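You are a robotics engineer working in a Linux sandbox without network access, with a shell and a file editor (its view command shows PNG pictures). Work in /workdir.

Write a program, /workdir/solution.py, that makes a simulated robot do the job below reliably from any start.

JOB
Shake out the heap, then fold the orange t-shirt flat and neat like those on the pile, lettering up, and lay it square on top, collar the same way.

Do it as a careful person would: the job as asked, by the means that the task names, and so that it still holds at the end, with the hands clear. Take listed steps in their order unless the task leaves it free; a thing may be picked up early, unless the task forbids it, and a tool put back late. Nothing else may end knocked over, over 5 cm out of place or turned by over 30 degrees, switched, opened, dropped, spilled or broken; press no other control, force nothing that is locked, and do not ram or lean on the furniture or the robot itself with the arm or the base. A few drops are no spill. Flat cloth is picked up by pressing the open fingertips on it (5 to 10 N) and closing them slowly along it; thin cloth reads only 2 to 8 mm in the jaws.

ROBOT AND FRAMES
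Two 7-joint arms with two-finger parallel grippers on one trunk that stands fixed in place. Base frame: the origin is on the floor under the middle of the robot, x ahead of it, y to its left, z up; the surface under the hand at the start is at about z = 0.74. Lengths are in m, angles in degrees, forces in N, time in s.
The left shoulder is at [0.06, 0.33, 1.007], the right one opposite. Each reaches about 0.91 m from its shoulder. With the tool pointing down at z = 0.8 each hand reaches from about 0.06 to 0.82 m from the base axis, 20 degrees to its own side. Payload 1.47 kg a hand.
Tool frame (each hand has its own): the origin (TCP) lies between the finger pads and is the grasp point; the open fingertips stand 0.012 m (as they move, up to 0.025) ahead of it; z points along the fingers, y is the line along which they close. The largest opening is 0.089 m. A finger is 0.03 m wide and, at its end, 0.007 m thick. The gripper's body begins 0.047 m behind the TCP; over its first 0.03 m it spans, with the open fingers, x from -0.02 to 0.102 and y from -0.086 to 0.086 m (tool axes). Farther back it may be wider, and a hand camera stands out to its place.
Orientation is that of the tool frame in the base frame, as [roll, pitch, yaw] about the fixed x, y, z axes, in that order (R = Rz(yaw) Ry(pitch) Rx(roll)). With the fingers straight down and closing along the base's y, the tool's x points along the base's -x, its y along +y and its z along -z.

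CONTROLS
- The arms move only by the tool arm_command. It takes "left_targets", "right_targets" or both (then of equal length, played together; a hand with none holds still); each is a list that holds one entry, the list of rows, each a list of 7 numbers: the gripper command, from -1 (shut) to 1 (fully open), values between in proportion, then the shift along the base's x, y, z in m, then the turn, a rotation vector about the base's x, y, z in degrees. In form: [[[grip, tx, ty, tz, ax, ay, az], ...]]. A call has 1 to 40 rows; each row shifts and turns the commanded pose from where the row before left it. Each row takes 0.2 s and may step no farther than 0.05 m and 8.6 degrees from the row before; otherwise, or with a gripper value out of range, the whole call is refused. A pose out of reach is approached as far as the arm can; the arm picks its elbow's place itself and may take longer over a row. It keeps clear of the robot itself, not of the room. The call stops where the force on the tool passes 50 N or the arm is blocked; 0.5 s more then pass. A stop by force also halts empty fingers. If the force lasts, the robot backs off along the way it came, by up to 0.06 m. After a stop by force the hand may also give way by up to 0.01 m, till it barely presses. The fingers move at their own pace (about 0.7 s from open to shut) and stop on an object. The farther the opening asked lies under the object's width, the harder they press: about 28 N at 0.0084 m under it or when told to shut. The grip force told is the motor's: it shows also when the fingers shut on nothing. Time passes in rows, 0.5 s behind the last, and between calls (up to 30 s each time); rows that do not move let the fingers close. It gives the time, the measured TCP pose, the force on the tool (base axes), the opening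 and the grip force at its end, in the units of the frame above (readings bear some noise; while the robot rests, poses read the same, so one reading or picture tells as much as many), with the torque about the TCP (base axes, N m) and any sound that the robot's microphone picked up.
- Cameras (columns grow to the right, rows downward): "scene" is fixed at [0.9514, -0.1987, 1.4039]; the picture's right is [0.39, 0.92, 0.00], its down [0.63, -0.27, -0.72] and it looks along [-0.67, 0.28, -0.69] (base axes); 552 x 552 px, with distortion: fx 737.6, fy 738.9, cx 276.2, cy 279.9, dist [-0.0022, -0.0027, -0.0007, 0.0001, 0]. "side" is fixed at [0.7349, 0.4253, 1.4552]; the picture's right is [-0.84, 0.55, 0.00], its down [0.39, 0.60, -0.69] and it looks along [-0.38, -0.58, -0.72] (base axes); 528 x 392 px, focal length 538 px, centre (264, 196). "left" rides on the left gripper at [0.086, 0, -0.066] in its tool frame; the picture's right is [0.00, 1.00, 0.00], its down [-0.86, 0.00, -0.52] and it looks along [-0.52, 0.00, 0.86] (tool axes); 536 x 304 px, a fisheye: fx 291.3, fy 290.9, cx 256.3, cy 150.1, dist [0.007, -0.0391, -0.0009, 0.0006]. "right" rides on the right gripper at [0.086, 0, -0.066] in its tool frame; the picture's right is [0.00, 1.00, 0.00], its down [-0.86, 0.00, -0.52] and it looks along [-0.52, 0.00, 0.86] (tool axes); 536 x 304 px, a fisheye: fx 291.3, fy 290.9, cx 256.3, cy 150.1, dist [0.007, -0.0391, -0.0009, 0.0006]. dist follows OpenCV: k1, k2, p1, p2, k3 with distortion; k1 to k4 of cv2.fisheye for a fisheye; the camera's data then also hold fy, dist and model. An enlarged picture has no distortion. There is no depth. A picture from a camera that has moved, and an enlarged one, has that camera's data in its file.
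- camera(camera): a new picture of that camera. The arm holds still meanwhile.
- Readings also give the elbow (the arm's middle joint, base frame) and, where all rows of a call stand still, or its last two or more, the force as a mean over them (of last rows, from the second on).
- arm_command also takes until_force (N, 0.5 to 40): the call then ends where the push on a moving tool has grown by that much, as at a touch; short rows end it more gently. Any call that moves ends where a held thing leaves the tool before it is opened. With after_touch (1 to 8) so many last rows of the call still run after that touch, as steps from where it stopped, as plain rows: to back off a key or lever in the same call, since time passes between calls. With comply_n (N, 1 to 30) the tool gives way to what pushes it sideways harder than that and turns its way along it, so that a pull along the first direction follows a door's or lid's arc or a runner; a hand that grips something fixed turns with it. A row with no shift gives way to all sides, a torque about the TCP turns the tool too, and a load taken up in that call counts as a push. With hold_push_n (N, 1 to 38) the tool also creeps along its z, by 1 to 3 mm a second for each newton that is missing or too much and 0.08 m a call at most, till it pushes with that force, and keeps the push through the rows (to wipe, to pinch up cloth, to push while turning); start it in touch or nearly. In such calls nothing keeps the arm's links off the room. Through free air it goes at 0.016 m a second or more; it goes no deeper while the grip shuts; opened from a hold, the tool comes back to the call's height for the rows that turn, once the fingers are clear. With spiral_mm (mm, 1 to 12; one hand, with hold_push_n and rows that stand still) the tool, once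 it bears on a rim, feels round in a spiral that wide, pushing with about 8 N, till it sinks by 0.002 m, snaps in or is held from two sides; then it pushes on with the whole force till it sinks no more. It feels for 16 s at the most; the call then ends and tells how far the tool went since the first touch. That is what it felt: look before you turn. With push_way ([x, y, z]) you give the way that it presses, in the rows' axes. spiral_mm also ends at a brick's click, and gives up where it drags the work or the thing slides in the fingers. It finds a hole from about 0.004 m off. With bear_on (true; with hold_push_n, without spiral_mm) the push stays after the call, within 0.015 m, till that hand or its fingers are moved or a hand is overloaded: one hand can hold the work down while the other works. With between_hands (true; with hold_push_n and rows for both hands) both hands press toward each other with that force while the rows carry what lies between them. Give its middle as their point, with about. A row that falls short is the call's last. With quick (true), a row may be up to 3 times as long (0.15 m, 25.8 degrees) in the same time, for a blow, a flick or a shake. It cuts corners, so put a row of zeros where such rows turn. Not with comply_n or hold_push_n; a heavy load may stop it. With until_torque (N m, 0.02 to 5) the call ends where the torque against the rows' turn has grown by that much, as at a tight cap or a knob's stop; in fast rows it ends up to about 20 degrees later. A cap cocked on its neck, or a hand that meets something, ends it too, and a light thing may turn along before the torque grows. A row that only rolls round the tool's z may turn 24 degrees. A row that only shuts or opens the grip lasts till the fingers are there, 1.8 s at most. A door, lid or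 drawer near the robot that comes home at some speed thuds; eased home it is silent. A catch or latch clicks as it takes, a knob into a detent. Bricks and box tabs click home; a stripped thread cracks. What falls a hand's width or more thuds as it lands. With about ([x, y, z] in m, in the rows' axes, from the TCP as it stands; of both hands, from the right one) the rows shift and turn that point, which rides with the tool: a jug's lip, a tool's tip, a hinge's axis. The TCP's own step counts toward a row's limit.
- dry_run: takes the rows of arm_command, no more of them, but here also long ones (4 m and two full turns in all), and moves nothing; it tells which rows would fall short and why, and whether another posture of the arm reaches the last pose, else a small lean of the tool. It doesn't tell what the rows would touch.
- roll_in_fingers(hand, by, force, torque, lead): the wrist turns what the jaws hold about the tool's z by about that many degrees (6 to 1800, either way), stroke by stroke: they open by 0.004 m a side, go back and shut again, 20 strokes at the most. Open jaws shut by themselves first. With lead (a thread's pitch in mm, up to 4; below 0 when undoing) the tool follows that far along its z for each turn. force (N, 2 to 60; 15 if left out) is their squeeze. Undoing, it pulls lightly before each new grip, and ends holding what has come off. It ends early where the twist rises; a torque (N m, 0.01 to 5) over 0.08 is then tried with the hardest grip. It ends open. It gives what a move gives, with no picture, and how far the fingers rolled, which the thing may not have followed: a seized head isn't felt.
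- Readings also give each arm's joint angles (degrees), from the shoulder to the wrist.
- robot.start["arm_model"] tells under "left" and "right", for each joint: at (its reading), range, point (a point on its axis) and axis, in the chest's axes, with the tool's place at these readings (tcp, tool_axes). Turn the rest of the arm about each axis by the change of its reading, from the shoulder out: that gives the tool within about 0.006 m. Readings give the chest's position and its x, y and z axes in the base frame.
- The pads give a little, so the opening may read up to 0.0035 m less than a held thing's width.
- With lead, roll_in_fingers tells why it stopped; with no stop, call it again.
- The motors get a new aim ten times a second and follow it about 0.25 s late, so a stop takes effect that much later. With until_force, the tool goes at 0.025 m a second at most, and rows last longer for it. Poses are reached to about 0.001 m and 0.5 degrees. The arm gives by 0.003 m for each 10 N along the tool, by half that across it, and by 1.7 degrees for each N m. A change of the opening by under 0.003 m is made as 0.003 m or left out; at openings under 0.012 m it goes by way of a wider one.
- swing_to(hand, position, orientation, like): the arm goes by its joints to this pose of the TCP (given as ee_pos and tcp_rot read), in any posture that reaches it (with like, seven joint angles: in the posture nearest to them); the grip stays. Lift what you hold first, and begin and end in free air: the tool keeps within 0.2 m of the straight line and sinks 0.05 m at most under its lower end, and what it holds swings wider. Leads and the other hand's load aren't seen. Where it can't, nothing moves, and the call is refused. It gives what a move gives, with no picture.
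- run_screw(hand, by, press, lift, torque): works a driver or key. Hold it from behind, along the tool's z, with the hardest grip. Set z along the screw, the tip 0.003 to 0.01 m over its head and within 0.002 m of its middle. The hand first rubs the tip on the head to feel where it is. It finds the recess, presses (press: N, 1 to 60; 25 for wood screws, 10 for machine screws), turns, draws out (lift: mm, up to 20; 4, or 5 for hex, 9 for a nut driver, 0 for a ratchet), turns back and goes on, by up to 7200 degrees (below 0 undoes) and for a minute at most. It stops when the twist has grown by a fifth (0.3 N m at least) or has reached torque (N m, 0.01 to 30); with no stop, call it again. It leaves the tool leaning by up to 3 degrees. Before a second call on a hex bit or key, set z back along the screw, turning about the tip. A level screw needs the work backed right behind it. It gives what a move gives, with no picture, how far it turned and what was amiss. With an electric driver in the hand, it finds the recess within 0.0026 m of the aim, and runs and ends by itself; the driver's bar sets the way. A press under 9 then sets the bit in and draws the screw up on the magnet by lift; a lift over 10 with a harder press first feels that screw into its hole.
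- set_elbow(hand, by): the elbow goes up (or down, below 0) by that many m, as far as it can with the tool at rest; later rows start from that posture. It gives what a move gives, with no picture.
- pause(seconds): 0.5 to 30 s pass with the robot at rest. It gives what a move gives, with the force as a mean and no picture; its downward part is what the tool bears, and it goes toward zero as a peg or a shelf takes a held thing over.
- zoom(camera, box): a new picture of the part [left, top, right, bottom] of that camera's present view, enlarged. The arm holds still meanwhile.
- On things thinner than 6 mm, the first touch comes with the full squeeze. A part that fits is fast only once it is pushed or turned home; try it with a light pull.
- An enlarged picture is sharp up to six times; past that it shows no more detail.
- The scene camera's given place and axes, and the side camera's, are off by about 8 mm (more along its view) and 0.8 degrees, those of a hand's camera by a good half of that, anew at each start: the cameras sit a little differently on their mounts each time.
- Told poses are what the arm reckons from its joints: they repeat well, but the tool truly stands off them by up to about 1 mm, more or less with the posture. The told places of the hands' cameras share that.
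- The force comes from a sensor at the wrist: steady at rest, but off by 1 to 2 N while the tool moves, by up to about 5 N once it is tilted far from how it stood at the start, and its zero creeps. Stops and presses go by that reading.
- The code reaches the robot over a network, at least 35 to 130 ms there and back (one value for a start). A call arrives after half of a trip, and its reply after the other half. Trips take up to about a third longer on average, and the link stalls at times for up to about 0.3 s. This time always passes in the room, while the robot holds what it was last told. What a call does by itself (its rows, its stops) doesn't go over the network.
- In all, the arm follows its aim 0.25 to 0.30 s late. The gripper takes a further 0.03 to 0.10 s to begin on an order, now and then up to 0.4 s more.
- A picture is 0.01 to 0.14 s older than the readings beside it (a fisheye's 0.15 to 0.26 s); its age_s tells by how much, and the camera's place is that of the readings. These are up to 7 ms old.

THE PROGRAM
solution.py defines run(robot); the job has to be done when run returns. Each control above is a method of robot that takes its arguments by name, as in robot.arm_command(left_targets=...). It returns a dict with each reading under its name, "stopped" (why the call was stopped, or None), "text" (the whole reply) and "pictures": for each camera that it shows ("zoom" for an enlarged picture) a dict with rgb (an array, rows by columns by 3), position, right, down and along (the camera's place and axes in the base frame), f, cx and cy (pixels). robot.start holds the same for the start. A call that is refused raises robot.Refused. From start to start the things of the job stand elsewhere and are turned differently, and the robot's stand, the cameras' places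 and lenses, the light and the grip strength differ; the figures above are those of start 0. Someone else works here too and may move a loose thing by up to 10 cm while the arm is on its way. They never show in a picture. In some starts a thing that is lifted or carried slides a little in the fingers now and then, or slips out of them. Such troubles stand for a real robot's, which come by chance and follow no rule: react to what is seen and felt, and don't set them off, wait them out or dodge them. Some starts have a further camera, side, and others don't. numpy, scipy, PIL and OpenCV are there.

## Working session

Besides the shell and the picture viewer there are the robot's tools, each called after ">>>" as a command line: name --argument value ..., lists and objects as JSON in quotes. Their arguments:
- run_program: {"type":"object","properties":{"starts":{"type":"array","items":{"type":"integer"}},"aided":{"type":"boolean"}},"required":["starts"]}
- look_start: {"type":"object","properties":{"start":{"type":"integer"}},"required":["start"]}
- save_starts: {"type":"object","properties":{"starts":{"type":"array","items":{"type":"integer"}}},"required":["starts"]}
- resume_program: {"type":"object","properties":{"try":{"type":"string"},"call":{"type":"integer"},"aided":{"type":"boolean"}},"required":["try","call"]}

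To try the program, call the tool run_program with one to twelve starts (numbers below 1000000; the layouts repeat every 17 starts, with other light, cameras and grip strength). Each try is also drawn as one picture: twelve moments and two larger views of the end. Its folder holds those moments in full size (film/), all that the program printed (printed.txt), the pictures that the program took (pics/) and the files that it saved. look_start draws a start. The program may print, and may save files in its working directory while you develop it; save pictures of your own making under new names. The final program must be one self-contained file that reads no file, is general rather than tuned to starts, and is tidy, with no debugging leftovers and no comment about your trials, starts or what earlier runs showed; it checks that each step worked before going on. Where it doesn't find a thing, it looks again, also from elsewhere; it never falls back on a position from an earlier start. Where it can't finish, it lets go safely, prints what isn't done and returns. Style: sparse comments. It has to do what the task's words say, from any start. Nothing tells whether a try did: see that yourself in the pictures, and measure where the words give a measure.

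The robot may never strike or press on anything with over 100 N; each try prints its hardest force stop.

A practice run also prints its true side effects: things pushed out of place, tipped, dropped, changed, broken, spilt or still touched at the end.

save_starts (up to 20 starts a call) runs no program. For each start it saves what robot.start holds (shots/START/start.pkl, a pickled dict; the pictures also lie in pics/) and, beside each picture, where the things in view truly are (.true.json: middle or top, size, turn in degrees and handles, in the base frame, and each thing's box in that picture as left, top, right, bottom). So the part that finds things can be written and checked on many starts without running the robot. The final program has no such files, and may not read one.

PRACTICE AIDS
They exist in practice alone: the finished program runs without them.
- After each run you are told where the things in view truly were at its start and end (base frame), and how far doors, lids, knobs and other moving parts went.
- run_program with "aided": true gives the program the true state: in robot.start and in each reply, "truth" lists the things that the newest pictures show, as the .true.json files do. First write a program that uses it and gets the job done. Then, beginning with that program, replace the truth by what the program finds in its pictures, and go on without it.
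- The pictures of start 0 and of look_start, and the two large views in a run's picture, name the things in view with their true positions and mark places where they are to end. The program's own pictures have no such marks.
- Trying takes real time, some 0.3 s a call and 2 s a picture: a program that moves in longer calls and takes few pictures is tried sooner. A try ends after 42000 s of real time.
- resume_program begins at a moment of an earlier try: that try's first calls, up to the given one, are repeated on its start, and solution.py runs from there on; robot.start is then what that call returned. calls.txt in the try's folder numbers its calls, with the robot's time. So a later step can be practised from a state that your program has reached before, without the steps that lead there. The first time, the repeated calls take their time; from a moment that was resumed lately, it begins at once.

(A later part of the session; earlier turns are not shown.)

View /workdir/v/t1.png

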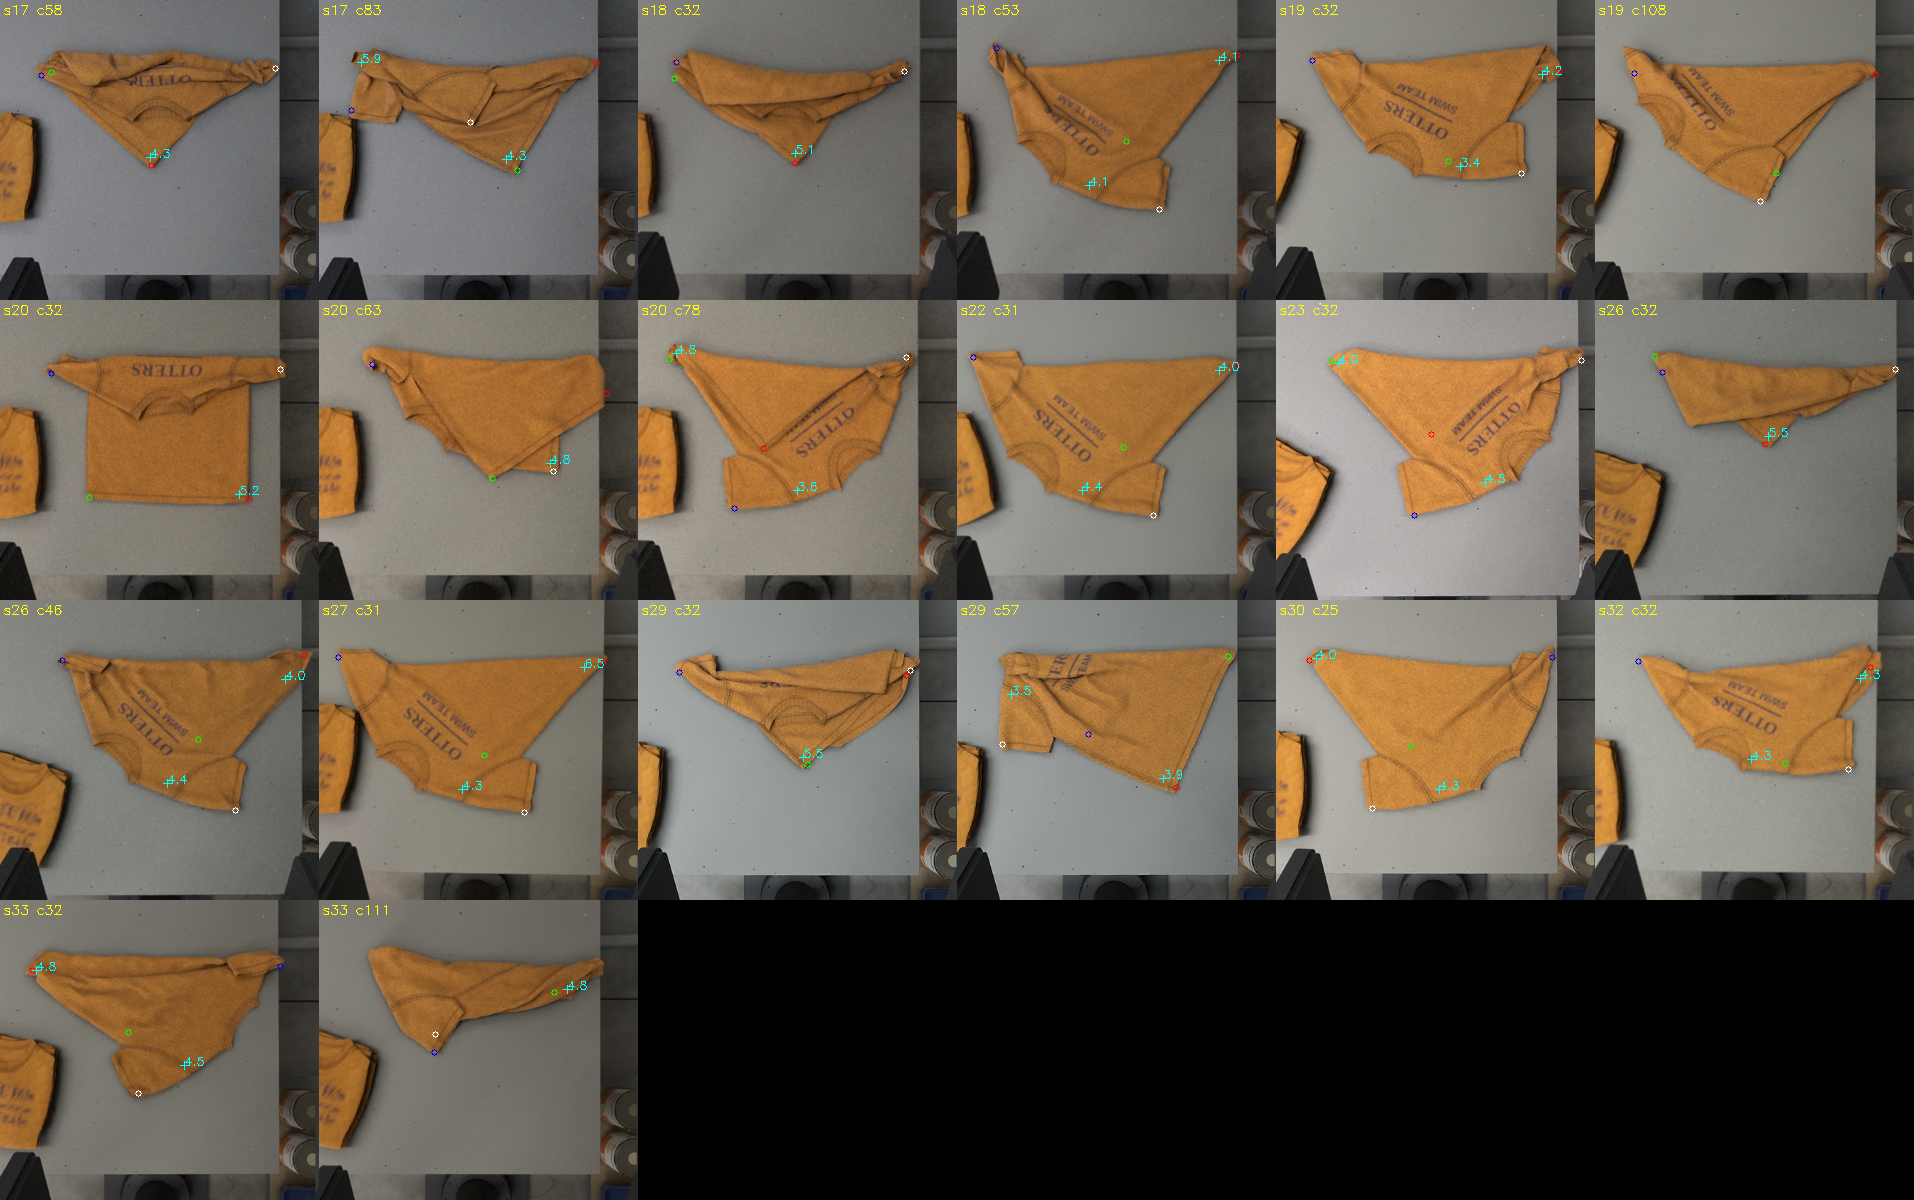

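View /workdir/v/t.png

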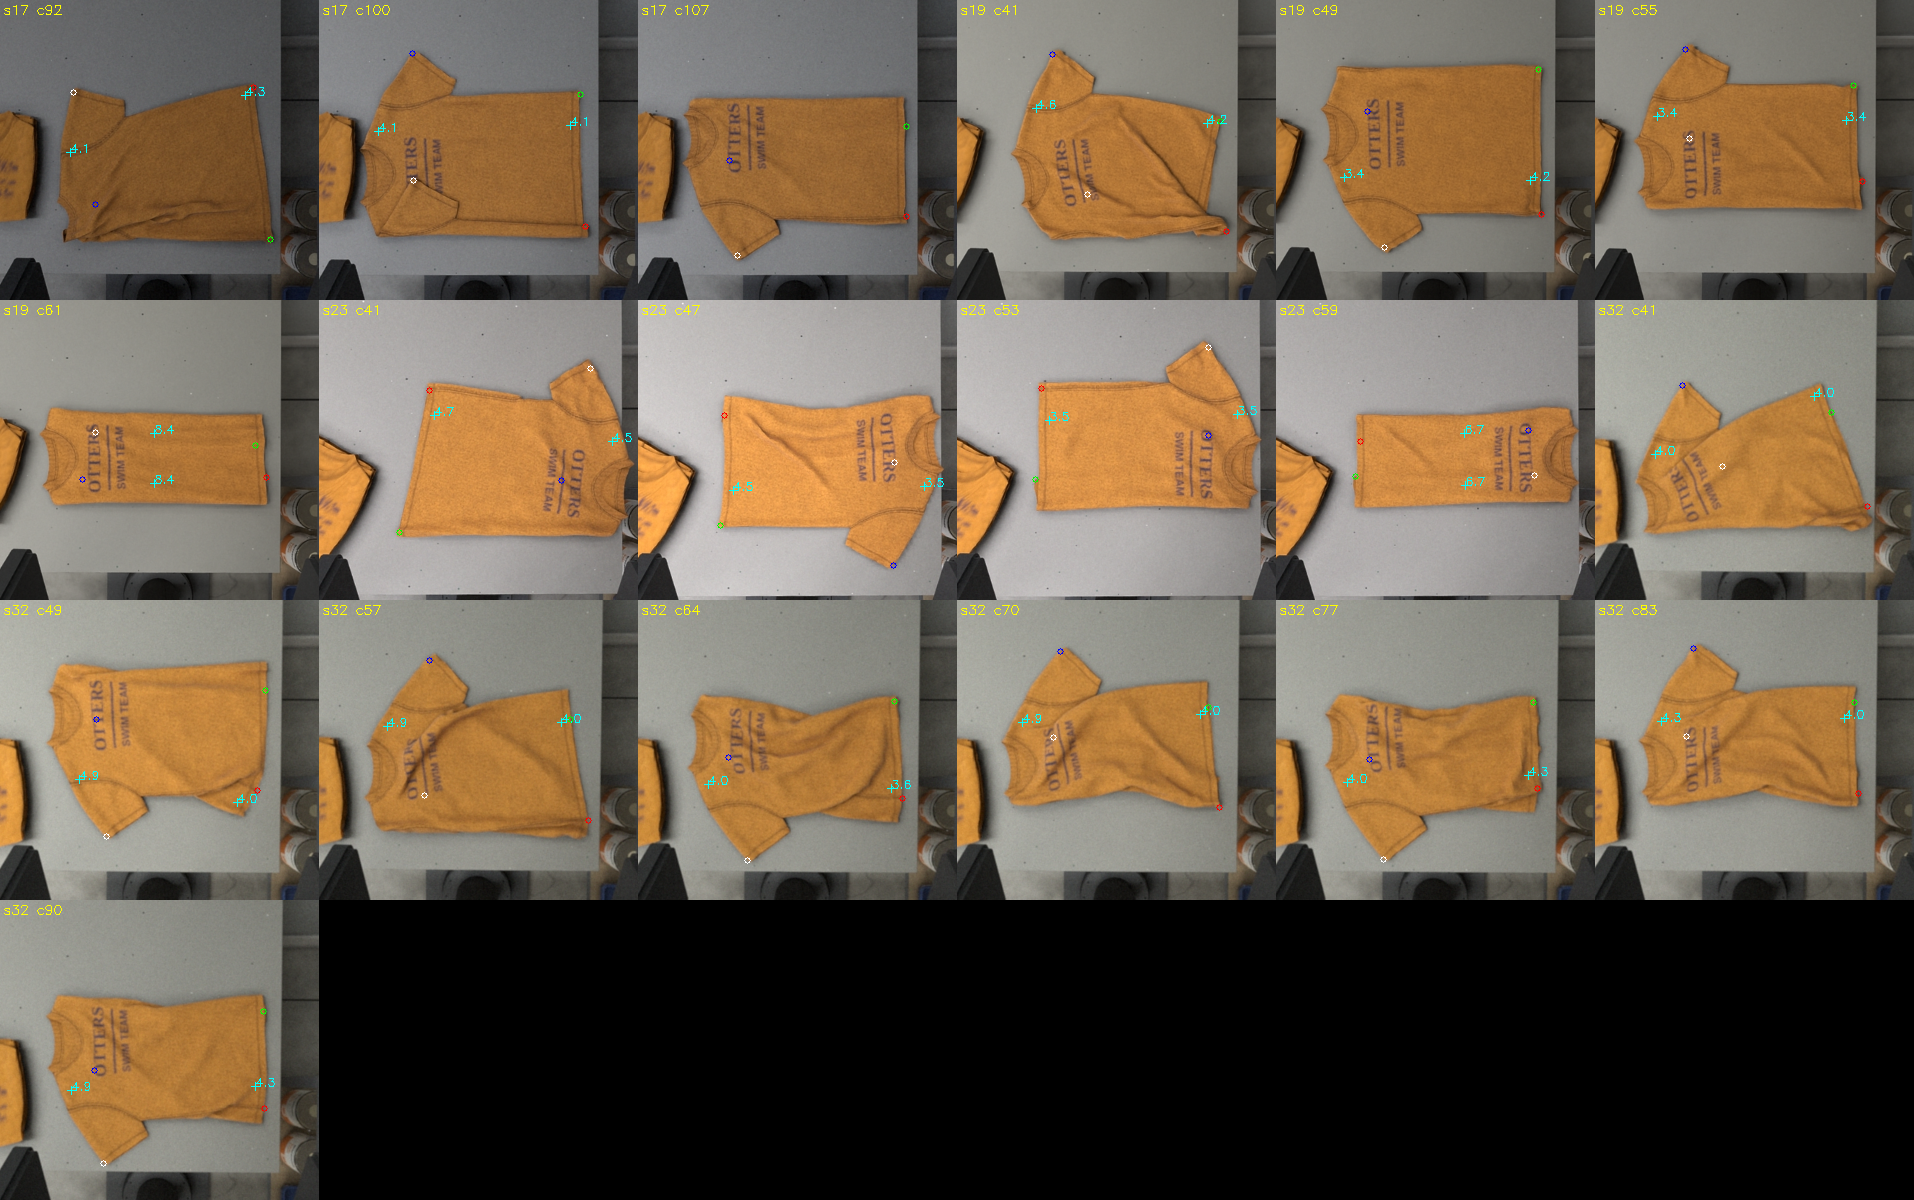

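```bash
cd /workdir; ls; wc -l src/*.py; cat dev/build.sh; cat src/a_arms.py
```

```text
dev
pics
runs
shots
solution.py
src
start0
v
  273 src/a_arms.py
  368 src/b_eyes.py
  420 src/c_job.py
   65 src/v_b2.py
   29 src/v_b3.py
   32 src/v_ghost.py
   63 src/y_mock.py
  130 src/z_dev.py
 1380 total
#!/bin/bash
cd /workdir/src; cat a_arms.py b_eyes.py c_job.py "$@" > ../solution.py
"""Shake out a heaped t-shirt, fold it like those on the pile, and lay it on top of them."""
import contextlib

import cv2
import numpy as np
from scipy import ndimage
from scipy.spatial.transform import Rotation

HANDS = ("left", "right")
SIDE = {"left": 1, "right": -1}
OTHER = {"left": "right", "right": "left"}
OPEN, SHUT = 0.089, 0.0
TABLE = 0.74
REACH = 0.625
ELBOW_Y = -0.41
MAST = np.array([-0.09, 0.0])
USUAL = {"left": np.array([35.0, 0, 0, 60, 0, 98, 20]), "right": np.array([41.0, 45, -81, 55, 47, 108, -18])}


class Trouble(Exception):
    """A step did not go as planned."""


def require(good, complaint):
    if not good:
        raise Trouble(complaint)


def norm(v):
    return np.linalg.norm(v, axis=-1)


def unit(v):
    return np.asarray(v, float) / max(norm(v), 1e-9)


def heading(degrees):
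    return np.array([np.cos(np.radians(degrees)), np.sin(np.radians(degrees))])


def bearing(v):
    return float(np.degrees(np.arctan2(v[1], v[0])))


def wrap(degrees, period=360.0):
    return (degrees + period / 2) % period - period / 2


def turned(degrees):
    return cv2.Rodrigues(np.radians(np.asarray(degrees, float)))[0]


def turn_between(a, b):
    return Rotation.from_matrix(b @ a.T).as_rotvec(degrees=True)


def pose(p, yaw, lean=(0, 0), width=np.nan):
    """x, y, z, the fingers' lean toward x and y, the bearing of the camera's side, the opening (nan keeps it)."""
    return np.r_[p, lean, yaw, width]


def rotation(s):
    return turned([s[4], -s[3], 0]) @ turned([0, 0, s[5]]) * [1, -1, -1]


class Chain:
    """One arm's kinematics, to foresee its reach, its joint speeds and where its elbow goes."""

    def __init__(self, model, start):
        chest, frame = np.array(start["chest position"]), np.array(start["chest axes"])
        self.zero, self.limits = np.array(model["at"]), np.array(model["range"])
        self.points, self.tcp = np.array(model["point"]) @ frame + chest, np.array(model["tcp"]) @ frame + chest
        self.axes, self.frame = np.array([unit(v) for v in model["axis"]]) @ frame, (np.array(model["tool_axes"]) @ frame).T
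        self.shoulder = self.points[0]

    def forward(self, q):
        r, t, points, axes = np.eye(3), np.zeros(3), [], []
        for point, axis, angle in zip(self.points, self.axes, q - self.zero):
            turn = turned(axis * angle)
            points.append(r @ point + t)
            axes.append(r @ axis)
            r, t = r @ turn, t + r @ (point - turn @ point)
        return r @ self.tcp + t, r @ self.frame, np.array(points), np.array(axes)

    def linear(self, q, s):
        tcp, frame, points, axes = self.forward(q)
        miss = np.r_[s[:3] - tcp, 0.3 * cv2.Rodrigues(rotation(s) @ frame.T)[0].ravel()]
        return np.vstack([np.cross(axes, tcp - points).T, 0.3 * axes.T]), miss

    def solve(self, q, s, rounds=40):
        for _ in range(rounds):
            jacobian, miss = self.linear(q, s)
            if norm(miss) < 1e-3:
                break
            step = np.degrees(jacobian.T @ np.linalg.solve(jacobian @ jacobian.T + 5e-5 * np.eye(6), miss))
            q = np.clip(q + step * min(1, 7 / abs(step).max()), *self.limits.T)
        return q

    def follow(self, q, path):
        return np.array([q := self.solve(q, s, 8) for s in path])

    def margins(self, q):
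        """How far a posture is from the mast, joint limits and straight joints, and the right elbow from the rack, as lengths."""
        points, axes = self.forward(q)[2:]
        angles = np.r_[abs(self.limits.T - q).min(0) - [15, 10, 15, 3, 10, 10, 0], max(q[3] - 42, 0), abs(q[5]) - 10]
        rack = [(points[3] - 0.12 * axes[3])[1] - ELBOW_Y, 0.003 * (q[1] - 22)] if self.shoulder[1] < 0 else []
        return np.r_[norm(points[3, :2] - MAST) - 0.08, 0.003 * angles, rack]

    def body(self, q):
        """Eight points along the forearm, then three along the hand."""
        tcp, frame, points = self.forward(q)[:3]
        return np.vstack([np.linspace(points[3], points[5], 8), tcp - np.outer([0.1, 0.17, 0.25], frame[:, 2])])

    def swivels(self, q, s):
        """Other postures for the same pose, with the elbow ever further to either side."""
        for way in (1, -1):
            other, last = q, way * np.linalg.svd(self.linear(q, s)[0])[2][-1]
            for _ in range(6):
                idle = np.linalg.svd(self.linear(other, s)[0])[2][-1]
                last = idle * np.sign(idle @ last)
                other = self.solve(other + 21 * last, s)
                yield other

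    def leaned(self, s):
        """The pose, leaning outward as far as its reach needs."""
        leans = s[3:5] + np.arange(0, 90, 1.0)[:, None] * unit(s[:2] - self.shoulder[:2])
        tilt = np.radians(norm(leans))
        z = np.c_[np.radians(leans) * np.sinc(tilt / np.pi)[:, None], -np.cos(tilt)]
        wrist = s[:3] - 0.247 * z - self.shoulder
        stretch = np.hypot((wrist * z).sum(1), norm(np.cross(wrist, z)) - 0.076)
        return np.r_[s[:3], leans[np.argmin(np.maximum(stretch, REACH))], s[5:]]


class Arms:
    """Moves both hands along legs: dicts of poses by hand, with an optional row length (step) and least number of rows."""

    def __init__(self, robot):
        self.robot, self.last = robot, robot.start
        self.chain = {h: Chain(robot.start["arm_model"][h], robot.start) for h in HANDS}
        self.holding, self.at = set(), {h: pose(self.pos(h), 0, width=OPEN) for h in HANDS}
        self.resync()

    def pos(self, h):
        return np.array(self.last[h + "_ee_pos"], float)

    def rot(self, h):
        return Rotation.from_euler("xyz", self.last[h + "_tcp_rot"], degrees=True).as_matrix()

    def width(self, h):
        return self.last[h + "_width"]

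    def force(self, h):
        return np.array(self.last[h + "_wrist_force"], float)

    def joints(self, h):
        return np.array(self.last[h + "_joint angles"], float)

    def here(self, h, by=(0, 0, 0), width=np.nan):
        return np.r_[self.pos(h) + by, self.at[h][3:6], width]

    def resync(self):
        for h in HANDS:
            r = self.rot(h)
            lean = np.degrees(np.arccos(np.clip(-r[2, 2], -1, 1))) * unit(r[:2, 2])
            guess = SIDE[h] * (self.joints(h)[6] - 20)
            yaw = guess + wrap(bearing((turned([-lean[1], lean[0], 0]) @ r)[:2, 0]) - guess)
            self.at[h] = pose(self.pos(h), yaw, lean, self.at[h][6])

    def trace(self, hands, legs):
        """Closely spaced poses of the hands along each leg, and their last goals."""
        at, parts = {h: self.here(h, width=self.at[h][6]) for h in hands}, []
        for leg in legs:
            goal = {h: np.where(np.isnan(leg.get(h, at[h])), at[h], leg.get(h, at[h])) for h in hands}
            n = 2 + int(max(max(norm(way[:3]) / 0.02, abs(way[3:6]).max() / 8) for way in (goal[h] - at[h] for h in hands)))
            parts.append({h: np.array([self.chain[h].leaned(s) for s in np.linspace(at[h], goal[h], n)]) for h in hands})
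            at = goal
        return parts, at

    def rows(self, hands, legs, quick):
        """Rows for each hand, slow enough for its joints."""
        longest, sharpest = (0.12, 22.0) if quick else (0.045, 7.5)
        (parts, goals), q, paths = self.trace(hands, legs), {h: self.joints(h) for h in hands}, {h: [] for h in hands}
        self.at.update(goals)
        for leg, part in zip(legs, parts):
            efforts = []
            for h in hands:
                joints, step = self.chain[h].follow(q[h], part[h]), np.diff(part[h], axis=0)
                q[h] = joints[-1]
                efforts += [norm(step[:, :3]) / leg.get("step", longest), np.hypot(norm(step[:, 3:5]), step[:, 5]) / sharpest,
                            abs(np.diff(joints, axis=0))[:, :4].max(1) / 18, np.full(len(step), leg.get("rows", 0.5) / len(step))]
            total = np.r_[0, np.max(efforts, axis=0).cumsum()]
            marks = np.linspace(0, total[-1], int(np.ceil(total[-1] - 0.02)) + 1)[1:]
            for h in hands:
                poses = np.array([np.interp(marks, total, column) for column in part[h].T]).T
                if not leg.get("ramp"):
                    poses[:, 6] = part[h][-1, 6]
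                paths[h] += list(poses)
        rows = {h: [] for h in hands}
        for h in hands:
            p, r = self.pos(h), self.rot(h)
            for s in paths[h]:
                turn = turn_between(r, rotation(s))
                turn *= min(1.0, 1.13 * sharpest / max(norm(turn), 1e-9))
                rows[h].append(np.r_[np.clip(2 * s[6] / OPEN - 1, -1, 1), s[:3] - p, turn].tolist())
                p, r = s[:3], turned(turn) @ r
        return rows

    def move(self, *legs, guard=True, **options):
        hands = [h for h in HANDS if any(h in leg for leg in legs)]
        options["quick"] = not options
        if guard and options["quick"]:
            self.mind_elbows(legs, len(legs) == 1 and not self.holding)
        rows = self.rows(hands, legs, options["quick"])
        for k in range(0, len(rows[hands[0]]), 40):
            self.last = self.robot.arm_command(**{h + "_targets": [rows[h][k:k + 40]] for h in hands}, **options)
            stopped = self.last["stopped"]
            if stopped and "until_force" in options and "as much as was asked" in stopped:
                return
            if stopped:
                raise Trouble(stopped)
        if any(norm(self.pos(h) - self.at[h][:3]) > 0.03 for h in hands) and "hold_push_n" not in options:
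            raise Trouble("a hand fell short of its place")
        if any(self.width(h) < 0.0008 for h in self.holding):
            raise Trouble("the cloth slipped out")

    def gap(self, joints):
        """The least room left between the two arms in a series of postures."""
        left, right = (np.array([self.chain[h].body(q) for q in joints[h]]) for h in HANDS)
        apart = norm(left[:, :, None] - right[:, None])
        return min(apart[:, :, :8].min() - 0.125, apart.min() - 0.09)

    def mind_elbows(self, legs, shortcut=False):
        """Swing the arms to better postures if these legs would lead them into tight ones; with shortcut, to the first leg's end."""
        parts = self.trace(HANDS, legs)[0]
        paths = {h: np.vstack([parts[0][h][:1]] + [part[h][:0:-3][::-1] for part in parts]) for h in HANDS}
        joints = {h: self.chain[h].follow(self.joints(h), paths[h]) for h in HANDS}
        for h in sorted((h for h in HANDS if any(h in leg for leg in legs)), key=lambda h: -parts[0][h][-1, 0]):
            chain, q = self.chain[h], self.joints(h)

            def cost(own):
                margins = np.r_[np.min([chain.margins(r) for r in own], axis=0), self.gap({**joints, h: own})]
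                return norm(np.maximum(0.025 - margins, 0)) + 2e-5 * norm(own[0] - q)

            now = cost(joints[h])
            if now < (0.045 if self.holding else 0.022) or h in self.holding and self.pos(h)[2] < TABLE + 0.15:
                continue
            options = []
            for k in {0, shortcut * len(parts[0][h][:0:-3])}:
                for other in (*chain.swivels(joints[h][k], paths[h][k]), chain.solve(USUAL[h], paths[h][k])):
                    if self.gap({h: np.linspace(q, other, 8), OTHER[h]: [self.joints(OTHER[h])]}) > 0.09:
                        own = np.vstack([np.tile(other, (k, 1)), chain.follow(other, paths[h][k:])])
                        options.append((cost(own), k, own))
            best, k, own = min(options, key=lambda option: option[0], default=(now, 0, None))
            if best < now - 0.005 and self.swing(h, paths[h][k], own[0]):
                joints[h] = own

    def settle(self, h):
        """Return an arm's elbow to its usual place if it has wandered."""
        s = self.here(h)
        usual = self.chain[h].solve(USUAL[h], s)
        if norm(usual - self.joints(h)) > 25:
            self.swing(h, s, usual)

    def swing(self, h, s, q):
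        angles = Rotation.from_matrix(rotation(s)).as_euler("xyz", degrees=True)
        try:
            self.last = self.robot.swing_to(hand=h, position=s[:3].tolist(), orientation=angles.tolist(), like=q.tolist())
        except self.robot.Refused:
            return False
        if self.last["stopped"]:
            raise Trouble(self.last["stopped"])
        self.at[h] = np.r_[s[:6], self.at[h][6]]
        return True
```

```bash
cd /workdir; cat src/b_eyes.py
```

```text
ORIGIN, CELL, SHAPE = np.array([0.15, -0.45]), 0.002, (450, 600)
GRID = ORIGIN + CELL * np.stack(np.indices(SHAPE), -1)
PILE_TOP = TABLE + 0.04
FOLDED = np.array([0.215, 0.244])

# The flat shirt: u across from its middle, v up from its hem.
HEM, SLEEVE, SHOULDER, NECK = np.array([[0.175, 0], [0.268, 0.345], [0.148, 0.435], [0.055, 0.48]])
HALF = np.array([HEM, [0.172, 0.29], [0.2, 0.258], SLEEVE, SHOULDER, NECK, [0.03, 0.467]])
OUTLINE = np.vstack([HALF, HALF[::-1] * [-1, 1]])
LETTERING = np.array([0, 0.338])
WIDTH = 0.204
ENDS = np.array([0.03, 0.43])


def project(pic, points):
    d = np.asarray(points, float) - pic["position"]
    x, y, z = d @ pic["right"], d @ pic["down"], d @ pic["along"]
    if pic.get("model") == "fisheye":
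        r = np.hypot(x, y) + 1e-12
        t = np.arctan2(r, z)
        scale, behind = t * np.polyval([*pic["dist"][::-1], 1], t * t) / r, t > 1.2
    else:
        scale, behind = 1 / np.maximum(z, 1e-3), z < 1e-3
    uv = np.stack([pic["f"] * x * scale + pic["cx"], pic.get("fy", pic["f"]) * y * scale + pic["cy"]], -1)
    return np.where(behind[..., None], -1e4, uv)


def lookup(pic, image, points):
    uv = project(pic, points).astype(np.float32)
    return cv2.remap(image, uv[..., 0], uv[..., 1], cv2.INTER_LINEAR)


def past_fingers(pic):
    """255 where a hand's camera sees past its own open fingers."""
    right, down, along = (np.asarray(pic[k]) for k in ("right", "down", "along"))
    axes = np.array([-0.856 * down - 0.517 * along, right, -0.517 * down + 0.856 * along])
    tcp = pic["position"] - np.array([0.086, 0, -0.066]) @ axes
    image = np.full(pic["rgb"].shape[:2], 255, np.uint8)
    for s in (1, -1):
        box = [[x, s * y, z] for x in (-0.019, 0.018) for z, outer in ((0.016, 0.055), (-0.025, 0.065)) for y in (0.04, outer)]
        cv2.fillConvexPoly(image, cv2.convexHull(project(pic, tcp + np.array(box) @ axes).astype(np.int32)), 0)
    return image


def from_above(pic, z):
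    """The picture on the grid at height z, and where it shows anything."""
    points = np.dstack([GRID, np.full(SHAPE, z)])
    both = lookup(pic, np.dstack([pic["rgb"], past_fingers(pic)]), points)
    return both[..., :3], both[..., 3] > 250


def orangeness(rgb):
    f = cv2.GaussianBlur(rgb.astype(np.float32), (0, 0), 0.7) + 6
    return np.log(f[..., 0] / f[..., 2])


def cloth_and_ink(rgb, seen):
    """Orange cloth with its holes filled, and the purple print on it."""
    orange = orangeness(rgb)
    table = np.percentile(orange[seen], 25)
    cloth = ndimage.binary_opening(ndimage.binary_fill_holes((orange > table + 0.48) & seen), iterations=2)
    inner = ndimage.binary_erosion(cloth, iterations=4)
    if not inner.any():
        return cloth, inner
    blue = rgb[..., 2]
    ink = inner & (orange < np.median(orange[inner]) - 0.28) & (blue < 0.75 * np.median(blue[seen & ~cloth]))
    return cloth, ink


def largest(mask):
    labels, n = ndimage.label(mask)
    return labels == 1 + np.argmax(np.bincount(labels.ravel())[1:]) if n else mask


def sample(image, points):
    cells = np.rint((np.asarray(points) - ORIGIN) / CELL).astype(int)
    within = np.clip(cells, 0, np.array(SHAPE) - 1)
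    return image[within[..., 0], within[..., 1]] * (cells == within).all(-1)


def painted(polygon):
    image = np.zeros(SHAPE, np.uint8)
    return cv2.fillPoly(image, [((polygon - ORIGIN) / CELL * 8)[:, ::-1].astype(np.int32)], 1, shift=3) > 0


def rectangle(width, length):
    return np.array([[1, -1], [1, 1], [-1, 1], [-1, -1]]) * [width / 2, length / 2]


def densely(polygon):
    return np.vstack([np.linspace(a, b, int(norm(b - a) / 0.004) + 1, endpoint=False) for a, b in zip(polygon, np.roll(polygon, -1, 0))])


class Frame:
    """A garment's place: v runs toward its collar, u to the right of that."""

    def __init__(self, origin, angle):
        self.origin, self.angle = np.asarray(origin, float), angle
        self.axes = np.array([heading(angle - 90), heading(angle)])

    def world(self, uv):
        return self.origin + np.asarray(uv) @ self.axes

    def local(self, xy):
        return (xy - self.origin) @ self.axes.T


def match(layers, angles):
    """The frame in which the polygons of (image, polygon) layers cover the most of their images, and how much in m²."""
    cell, size, best = 3 * CELL, 121, (-np.inf, None)
    images = [cv2.resize(image.astype(np.float32), None, fx=1 / 3, fy=1 / 3, interpolation=cv2.INTER_AREA) for image, _ in layers]
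    middle = (layers[0][1].max(0) + layers[0][1].min(0)) / 2
    for angle in angles:
        frame, score = Frame([0, 0], angle), 0
        for image, (_, polygon) in zip(images, layers):
            corners = (frame.world(polygon - middle) / cell + size // 2)[:, ::-1]
            kernel = cv2.fillPoly(np.zeros((size, size), np.float32), [(corners * 8).astype(np.int32)], 1, shift=3)
            score = score + cv2.filter2D(image, -1, kernel, borderType=cv2.BORDER_CONSTANT)
        if score.max() * cell ** 2 > best[0]:
            place = ORIGIN + CELL + cell * np.array(np.unravel_index(score.argmax(), score.shape))
            best = score.max() * cell ** 2, Frame(place - frame.world(middle), angle)
    return best[1], best[0]


def table_edge(rgb, seen, outward, span, reach):
    """The first long straight edge met going outward from the middle, as its distance at the middle of the span and its slope."""
    along, out = np.meshgrid(np.arange(*span, 0.008), np.arange(*reach, CELL), indexing="ij")
    shade, slopes = np.log(cv2.GaussianBlur(rgb, (0, 0), 1) + 8.0), np.arange(-0.14, 0.15, 0.01)
    contrast = []
    for slope in slopes:
        points = (out + slope * (along - along.mean()))[..., None] * outward + along[..., None] * abs(outward[::-1])
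        colours, shown = np.stack([sample(shade[..., c], points) for c in range(3)], -1), sample(seen, points)
        steps = np.ma.array(abs(colours[:, 4:] - colours[:, :-4]).sum(-1), mask=~(shown[:, 4:] & shown[:, :-4]))
        contrast.append(np.where(steps.count(0) > len(steps) / 4, np.ma.median(steps, 0).filled(0), 0))
    contrast = np.array(contrast)
    strong = np.flatnonzero(contrast.max(0) > 0.25)
    if not len(strong):
        return reach[1], 0.0
    near = contrast[:, strong[0]:strong[0] + 7]
    i, j = np.unravel_index(near.argmax(), near.shape)
    return out[0, strong[0] + j + 2], slopes[i]


class Table:
    """The table's near and right edges, and how far each cell lies inside them."""

    def __init__(self, pic):
        rgb, seen = from_above(pic, TABLE)
        near, a = table_edge(rgb, seen, np.array([-1, 0]), (-0.2, 0.2), (-0.38, -0.19))
        right, b = table_edge(rgb, seen, np.array([0, -1]), (0.36, 0.8), (0.16, 0.37))
        self.near, self.right = -near, -right
        self.inset = np.minimum(GRID[..., 0] + near + a * GRID[..., 1], GRID[..., 1] + right + b * (GRID[..., 0] - 0.58))


class Pile:
    """The top shirt of the pile, as a rectangle with its collar ahead; other marks cloth that isn't part of it."""

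    def __init__(self, pic, table, other):
        rgb, seen = from_above(pic, PILE_TOP - 0.008)
        seen &= table.inset > 0
        cloth, ink = cloth_and_ink(rgb, seen)
        cloth &= ~other
        signed = (2.0 * cloth - 1) * seen
        frame, score = match([(2 * signed, rectangle(0.205, 0.225)), (-signed, rectangle(0.235, 0.255))], range(-90, 90, 5))
        own = largest(cloth & painted(frame.world(rectangle(0.24, 0.26))))
        require(score > 0.04 and (ink & own).sum() > 30, "the pile isn't in view")
        (x, y), size, angle = cv2.minAreaRect(GRID[own].astype(np.float32))
        away = [x, y] - GRID[ink & own].mean(0)
        turns = max(range(4), key=lambda k: heading(angle + 90 * k) @ away)
        self.frame = Frame([x, y], wrap(angle + 90 * turns))
        self.width, self.length = size[1 - turns % 2], size[turns % 2]
        self.whole = seen[ndimage.binary_dilation(own, iterations=4)].all()
        self.corners = self.frame.world(rectangle(self.width + 0.016, self.length + 0.016))

    def hides(self, pic):
        """The cells of the table that lie under or behind the pile in this picture."""
        eye = np.asarray(pic["position"])
        behind = eye[:2] + (self.corners - eye[:2]) * (eye[2] - TABLE) / (eye[2] - PILE_TOP)
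        return painted(cv2.convexHull(np.vstack([self.corners, behind]).astype(np.float32))[:, 0])

    def faults(self, pic, table):
        """How far a shirt on the pile juts out, its collar is off the middle, its print off its place and turned, as shares of what may be."""
        rgb, seen = from_above(pic, PILE_TOP + 0.012)
        cloth, ink = cloth_and_ink(rgb, seen & (table.inset > -0.02))
        uv = self.frame.local(GRID[largest(cloth)])
        letters = self.frame.local(GRID[ink])
        letters = letters[(abs(letters) < [0.13, 0.075]).all(1)]
        require(len(letters) > 120, "the print doesn't show on the pile")
        jut = (np.percentile(abs(uv), 99.9, axis=0) - FOLDED / 2).max()
        middle = np.percentile(letters, [1.5, 98.5], axis=0).mean(0)
        turn = wrap(bearing(np.linalg.eigh(np.cov(letters.T))[1][:, 1]), 180)
        collar = middle + 0.13 * heading(turn + 90)
        return np.array([jut / 0.017, abs(collar[0]) / 0.018, abs(middle[1] + 0.02) / 0.019, abs(turn) / 6])


class View:
    """The shirt on the table, seen from above."""

    def __init__(self, pic, table, pile, within=True):
        rgb, seen = from_above(pic, TABLE + 0.004)
        self.clear = seen & (table.inset > -0.035) & ~pile.hides(pic)
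        self.seen = self.clear & (table.inset > 0.002)
        cloth, ink = cloth_and_ink(rgb, self.seen)
        self.overhanging = cloth_and_ink(rgb, self.clear)[0]
        self.cloth = largest(cloth & within)
        self.ink, self.points = ink & self.cloth, GRID[self.cloth]
        self.area = len(self.points) * CELL ** 2

    def inside(self, point, inset):
        """The place a little way inside the outline near a point, and the outward bearing there."""
        far = norm(self.points - point)
        outward = unit(point - self.points[far < max(0.045, far.min() + 0.02)].mean(0))
        return point - inset * outward, bearing(outward)

    def rim_near(self, point):
        rim = GRID[self.cloth & ~ndimage.binary_erosion(self.cloth | ~self.seen)]
        return rim[np.argmin(norm(rim - point))]

    def end(self, start, way, overhang=False):
        """Where the cloth ends along a ray from a point on it."""
        line = start + np.arange(0, 0.6, 0.001)[:, None] * unit(way)
        return line[np.argmin(sample(self.overhanging if overhang else self.cloth, line))]

    def place(self, outline, angles=range(0, 360, 6)):
        """The frame in which an outline best fits the cloth, and the share of the two that coincides."""
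        layers = [((2.0 * self.cloth - 1) * self.seen, outline), (3.0 * self.ink, rectangle(0.16, 0.09) + LETTERING)]
        frame = match(layers, angles)[0]
        frame = match(layers, frame.angle + np.arange(-3, 3.1, 1.5))[0]
        shape = painted(frame.world(outline)) & self.seen
        return frame, (shape & self.cloth).sum() / max((shape | self.cloth).sum(), 1)

    def lettering(self, frame):
        """The least and greatest u and v of the print in a frame, or None where it doesn't show."""
        uv = frame.local(GRID[self.ink])
        uv = uv[(abs(uv - LETTERING) < [0.115, 0.075]).all(1)]
        return np.percentile(uv, [1.5, 98.5], axis=0) if len(uv) > 120 else None

    def sleeve(self, frame, side):
        """How much of a sleeve's place is covered."""
        shape = painted(frame.world(HALF[1:5] * [side, 1])) & self.seen
        return self.cloth[shape].mean() if shape.any() else 0.0


class Flat:
    """The shirt lying across the table with its print up, each side either open or folded under."""

    def __init__(self, view):
        angles = [middle + aside for middle in (90, -90) for aside in range(-15, 16, 6)]
        fits = [view.place(np.clip(OUTLINE, [low, 0], [high, 1]), angles) for low in (-1, -WIDTH / 2) for high in (1, WIDTH / 2)]
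        self.view, (self.frame, overlap) = view, max(fits, key=lambda fit: fit[1])
        self.letters = view.lettering(self.frame)
        require(overlap > 0.75 and self.letters is not None, "the shirt doesn't lie flat with its print up")
        self.open = {side: view.sleeve(self.frame, side) > 0.5 for side in (1, -1)}
        self.collar = self.find_collar()

    def edge(self, side):
        """One side's edge as a line u(v); an open side's ends below its sleeve."""
        v = np.arange(0.05, 0.22 if self.open[side] else 0.41, 0.01)
        u = np.array([self.frame.local(self.view.end(self.frame.world([0, k]), side * self.frame.axes[0]))[0] for k in v])
        line = np.poly1d(np.polyfit(v, u, 1))
        require(np.percentile(abs(u - line(v)), 90) < 0.011, "an edge isn't straight")
        return line

    def find_collar(self):
        """The u of the collar's middle, told by the notch in the top edge or else by the print."""
        u, up = np.arange(-0.14, 0.141, 0.004), self.frame.axes[1]
        ends = np.array([self.view.end(self.frame.world([k, 0.36]), up, overhang=True) for k in u])
        v = self.frame.local(ends)[:, 1]
        shown = sample(self.view.clear, ends + 0.003 * up) & (v > 0.41)
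        fits = [(0.004, self.letters[:, 0].mean())]
        for middle in fits[0][1] + np.arange(-0.035, 0.036, 0.001):
            use = shown & (abs(u - middle) < 0.092)
            if use.sum() > 20:
                gap = (v - np.interp(abs(u - middle), *HALF[:3:-1].T))[use]
                fits.append((np.std(gap - np.polyval(np.polyfit(u[use], gap, 1), u[use])), middle))
        return min(fits)[1]

    def first_fold(self, side):
        """The line to lift the shirt by for a side's fold, as u at the hem and the shoulder; a folded side keeps its fold."""
        edge = self.edge(side)(ENDS)
        return np.array([edge[0] - side * 0.076, self.collar + side * 0.097]) if self.open[side] else edge - side * 0.013

    def second_fold(self, side):
        """The same for an open side, going by the other side's fold, if that one is true."""
        require(self.open[side] and not self.open[-side], "the first fold didn't hold")
        hem, top = self.edge(-side)(ENDS)
        line = np.array([hem + side * 0.192, (self.collar + top) / 2 + side * 0.154])
        true = abs(side * (self.collar - top) - 0.092) < 0.018 and abs(line[0] - self.first_fold(side)[0]) < 0.028
        require(true, "the first fold is out of place")
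        return line

    def ends(self, fold):
        """Where a fold's line meets the hem and the shoulder."""
        a, b = self.frame.world(np.c_[fold, ENDS])
        ends = np.array([self.view.end((a + b) / 2, a - b), self.view.end((a + b) / 2, b - a)])
        require(abs(norm(ends[0] - ends[1]) - 0.456) < 0.035 and abs(fold[0] - fold[1]) < 0.05, "the shirt isn't smooth")
        return ends

    def middle(self):
        """The frame at the middle of the strip, if both sides are folded true."""
        require(not any(self.open.values()), "a sleeve sticks out")
        right, left = self.edge(1), self.edge(-1)
        require(abs((right + left)(0.43) / 2 - self.collar) < 0.015, "the collar isn't in the middle")
        require((abs((right - left)(ENDS) - WIDTH) < 0.02).all(), "the strip's width is off")
        a, b = self.frame.world([[(right + left)(v) / 2, v] for v in (0, 0.48)])
        frame = Frame(a, bearing(b - a))
        u, v = frame.local(self.view.points).T
        require(abs(np.ptp(np.percentile(v, [0.5, 99.7])) - 0.465) < 0.028, "the strip's length is off")
        require(np.percentile(abs(u), 99.8) < WIDTH / 2 + 0.022, "something sticks out")
        return Frame(frame.world([0, self.letters[:, 1].mean() - 0.107]), frame.angle)


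def camera_offset(pic, tcp, axes):
    """How far a hand camera misplaces things below it, told by where it sees the other hand's open fingertips."""
    ahead, misses = unit(axes[:2, 2]), []
    across = np.array([-ahead[1], ahead[0]])
    a, b = np.meshgrid(np.arange(-0.03, 0.03, 0.0005), np.arange(-0.03, 0.03, 0.0005), indexing="ij")
    for side in (1, -1):
        tip = tcp + axes @ [-0.015, side * (OPEN / 2 + 0.0035), 0.012]
        shifts = a[..., None] * ahead + b[..., None] * across
        red = lookup(pic, pic["rgb"], tip + np.dstack([shifts, 0 * a]))[..., 0]
        dark = largest(red < (np.percentile(red, 3) + np.median(red[-20:])) / 2)
        end = dark & (a > a[dark].max(initial=-1) - 0.003)
        if not end.any() or a[end].max() > 0.025 or np.ptp(b[end]) > 0.02:
            return None
        misses.append(a[end].max() * ahead + b[end].mean() * across)
    return np.mean(misses, 0) if norm(misses[0] - misses[1]) < 0.008 else None


class Doubled:
    """The shirt as it lies doubled along a line between two far points of its outline, after being laid down by them."""

    def __init__(self, view, middle):
        bins, self.middle, self.miss = np.arange(-0.21, 0.215, 0.01), middle, np.inf
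        shown = self.profile(view.points[:, 1] - middle[1], middle[0] - view.points[:, 0], bins)
        ends = [HALF[2], SLEEVE, (SLEEVE + SHOULDER) / 2, SHOULDER, (SHOULDER + NECK) / 2, NECK]
        for held in [(HEM * [-1, 1], end) for end in ends] + [(SLEEVE * [-1, 1], SLEEVE)]:
            for turn in (90, -90):
                line = Frame((held[0] + held[1]) / 2, bearing(held[1] - held[0]) + turn)
                along, out = line.local(densely(OUTLINE)).T
                for shift in np.arange(-0.04, 0.041, 0.01):
                    gap = shown - self.profile(along + shift, abs(out), bins)
                    for slope in (-0.12, -0.06, 0, 0.06, 0.12):
                        lag = np.clip(np.median(gap - slope * bins), -0.07, 0.03)
                        miss = np.minimum(abs(gap - slope * bins - lag), 0.04).mean() + 0.03 * abs(shift) + 0.01 * abs(slope)
                        if miss < self.miss:
                            self.miss, self.held, self.line, self.fit = miss, held, line, (shift, slope, lag)

    @staticmethod
    def profile(along, out, bins):
        near = abs(along[:, None] - bins) < 0.006
        return np.where(near, out[:, None], 0).max(0, initial=0)

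    def flap(self, uv):
        return np.sign(self.line.local(uv)[1])

    def world(self, uv, flap=None):
        """Where a point of the shirt lies, or would lie if the given flap went on flat."""
        (along, out), (shift, slope, lag) = self.line.local(uv), self.fit
        out *= flap or self.flap(uv)
        return self.middle + [-out - lag - slope * (along + shift), along + shift - slope * out]

    def exposed(self, uv):
        along, out = self.line.local(densely(OUTLINE)).T
        own = self.line.local(uv)
        return abs(own[1]) > self.profile(along, -self.flap(uv) * out, own[0] + np.array([-0.015, 0, 0.015])).max() + 0.02
```

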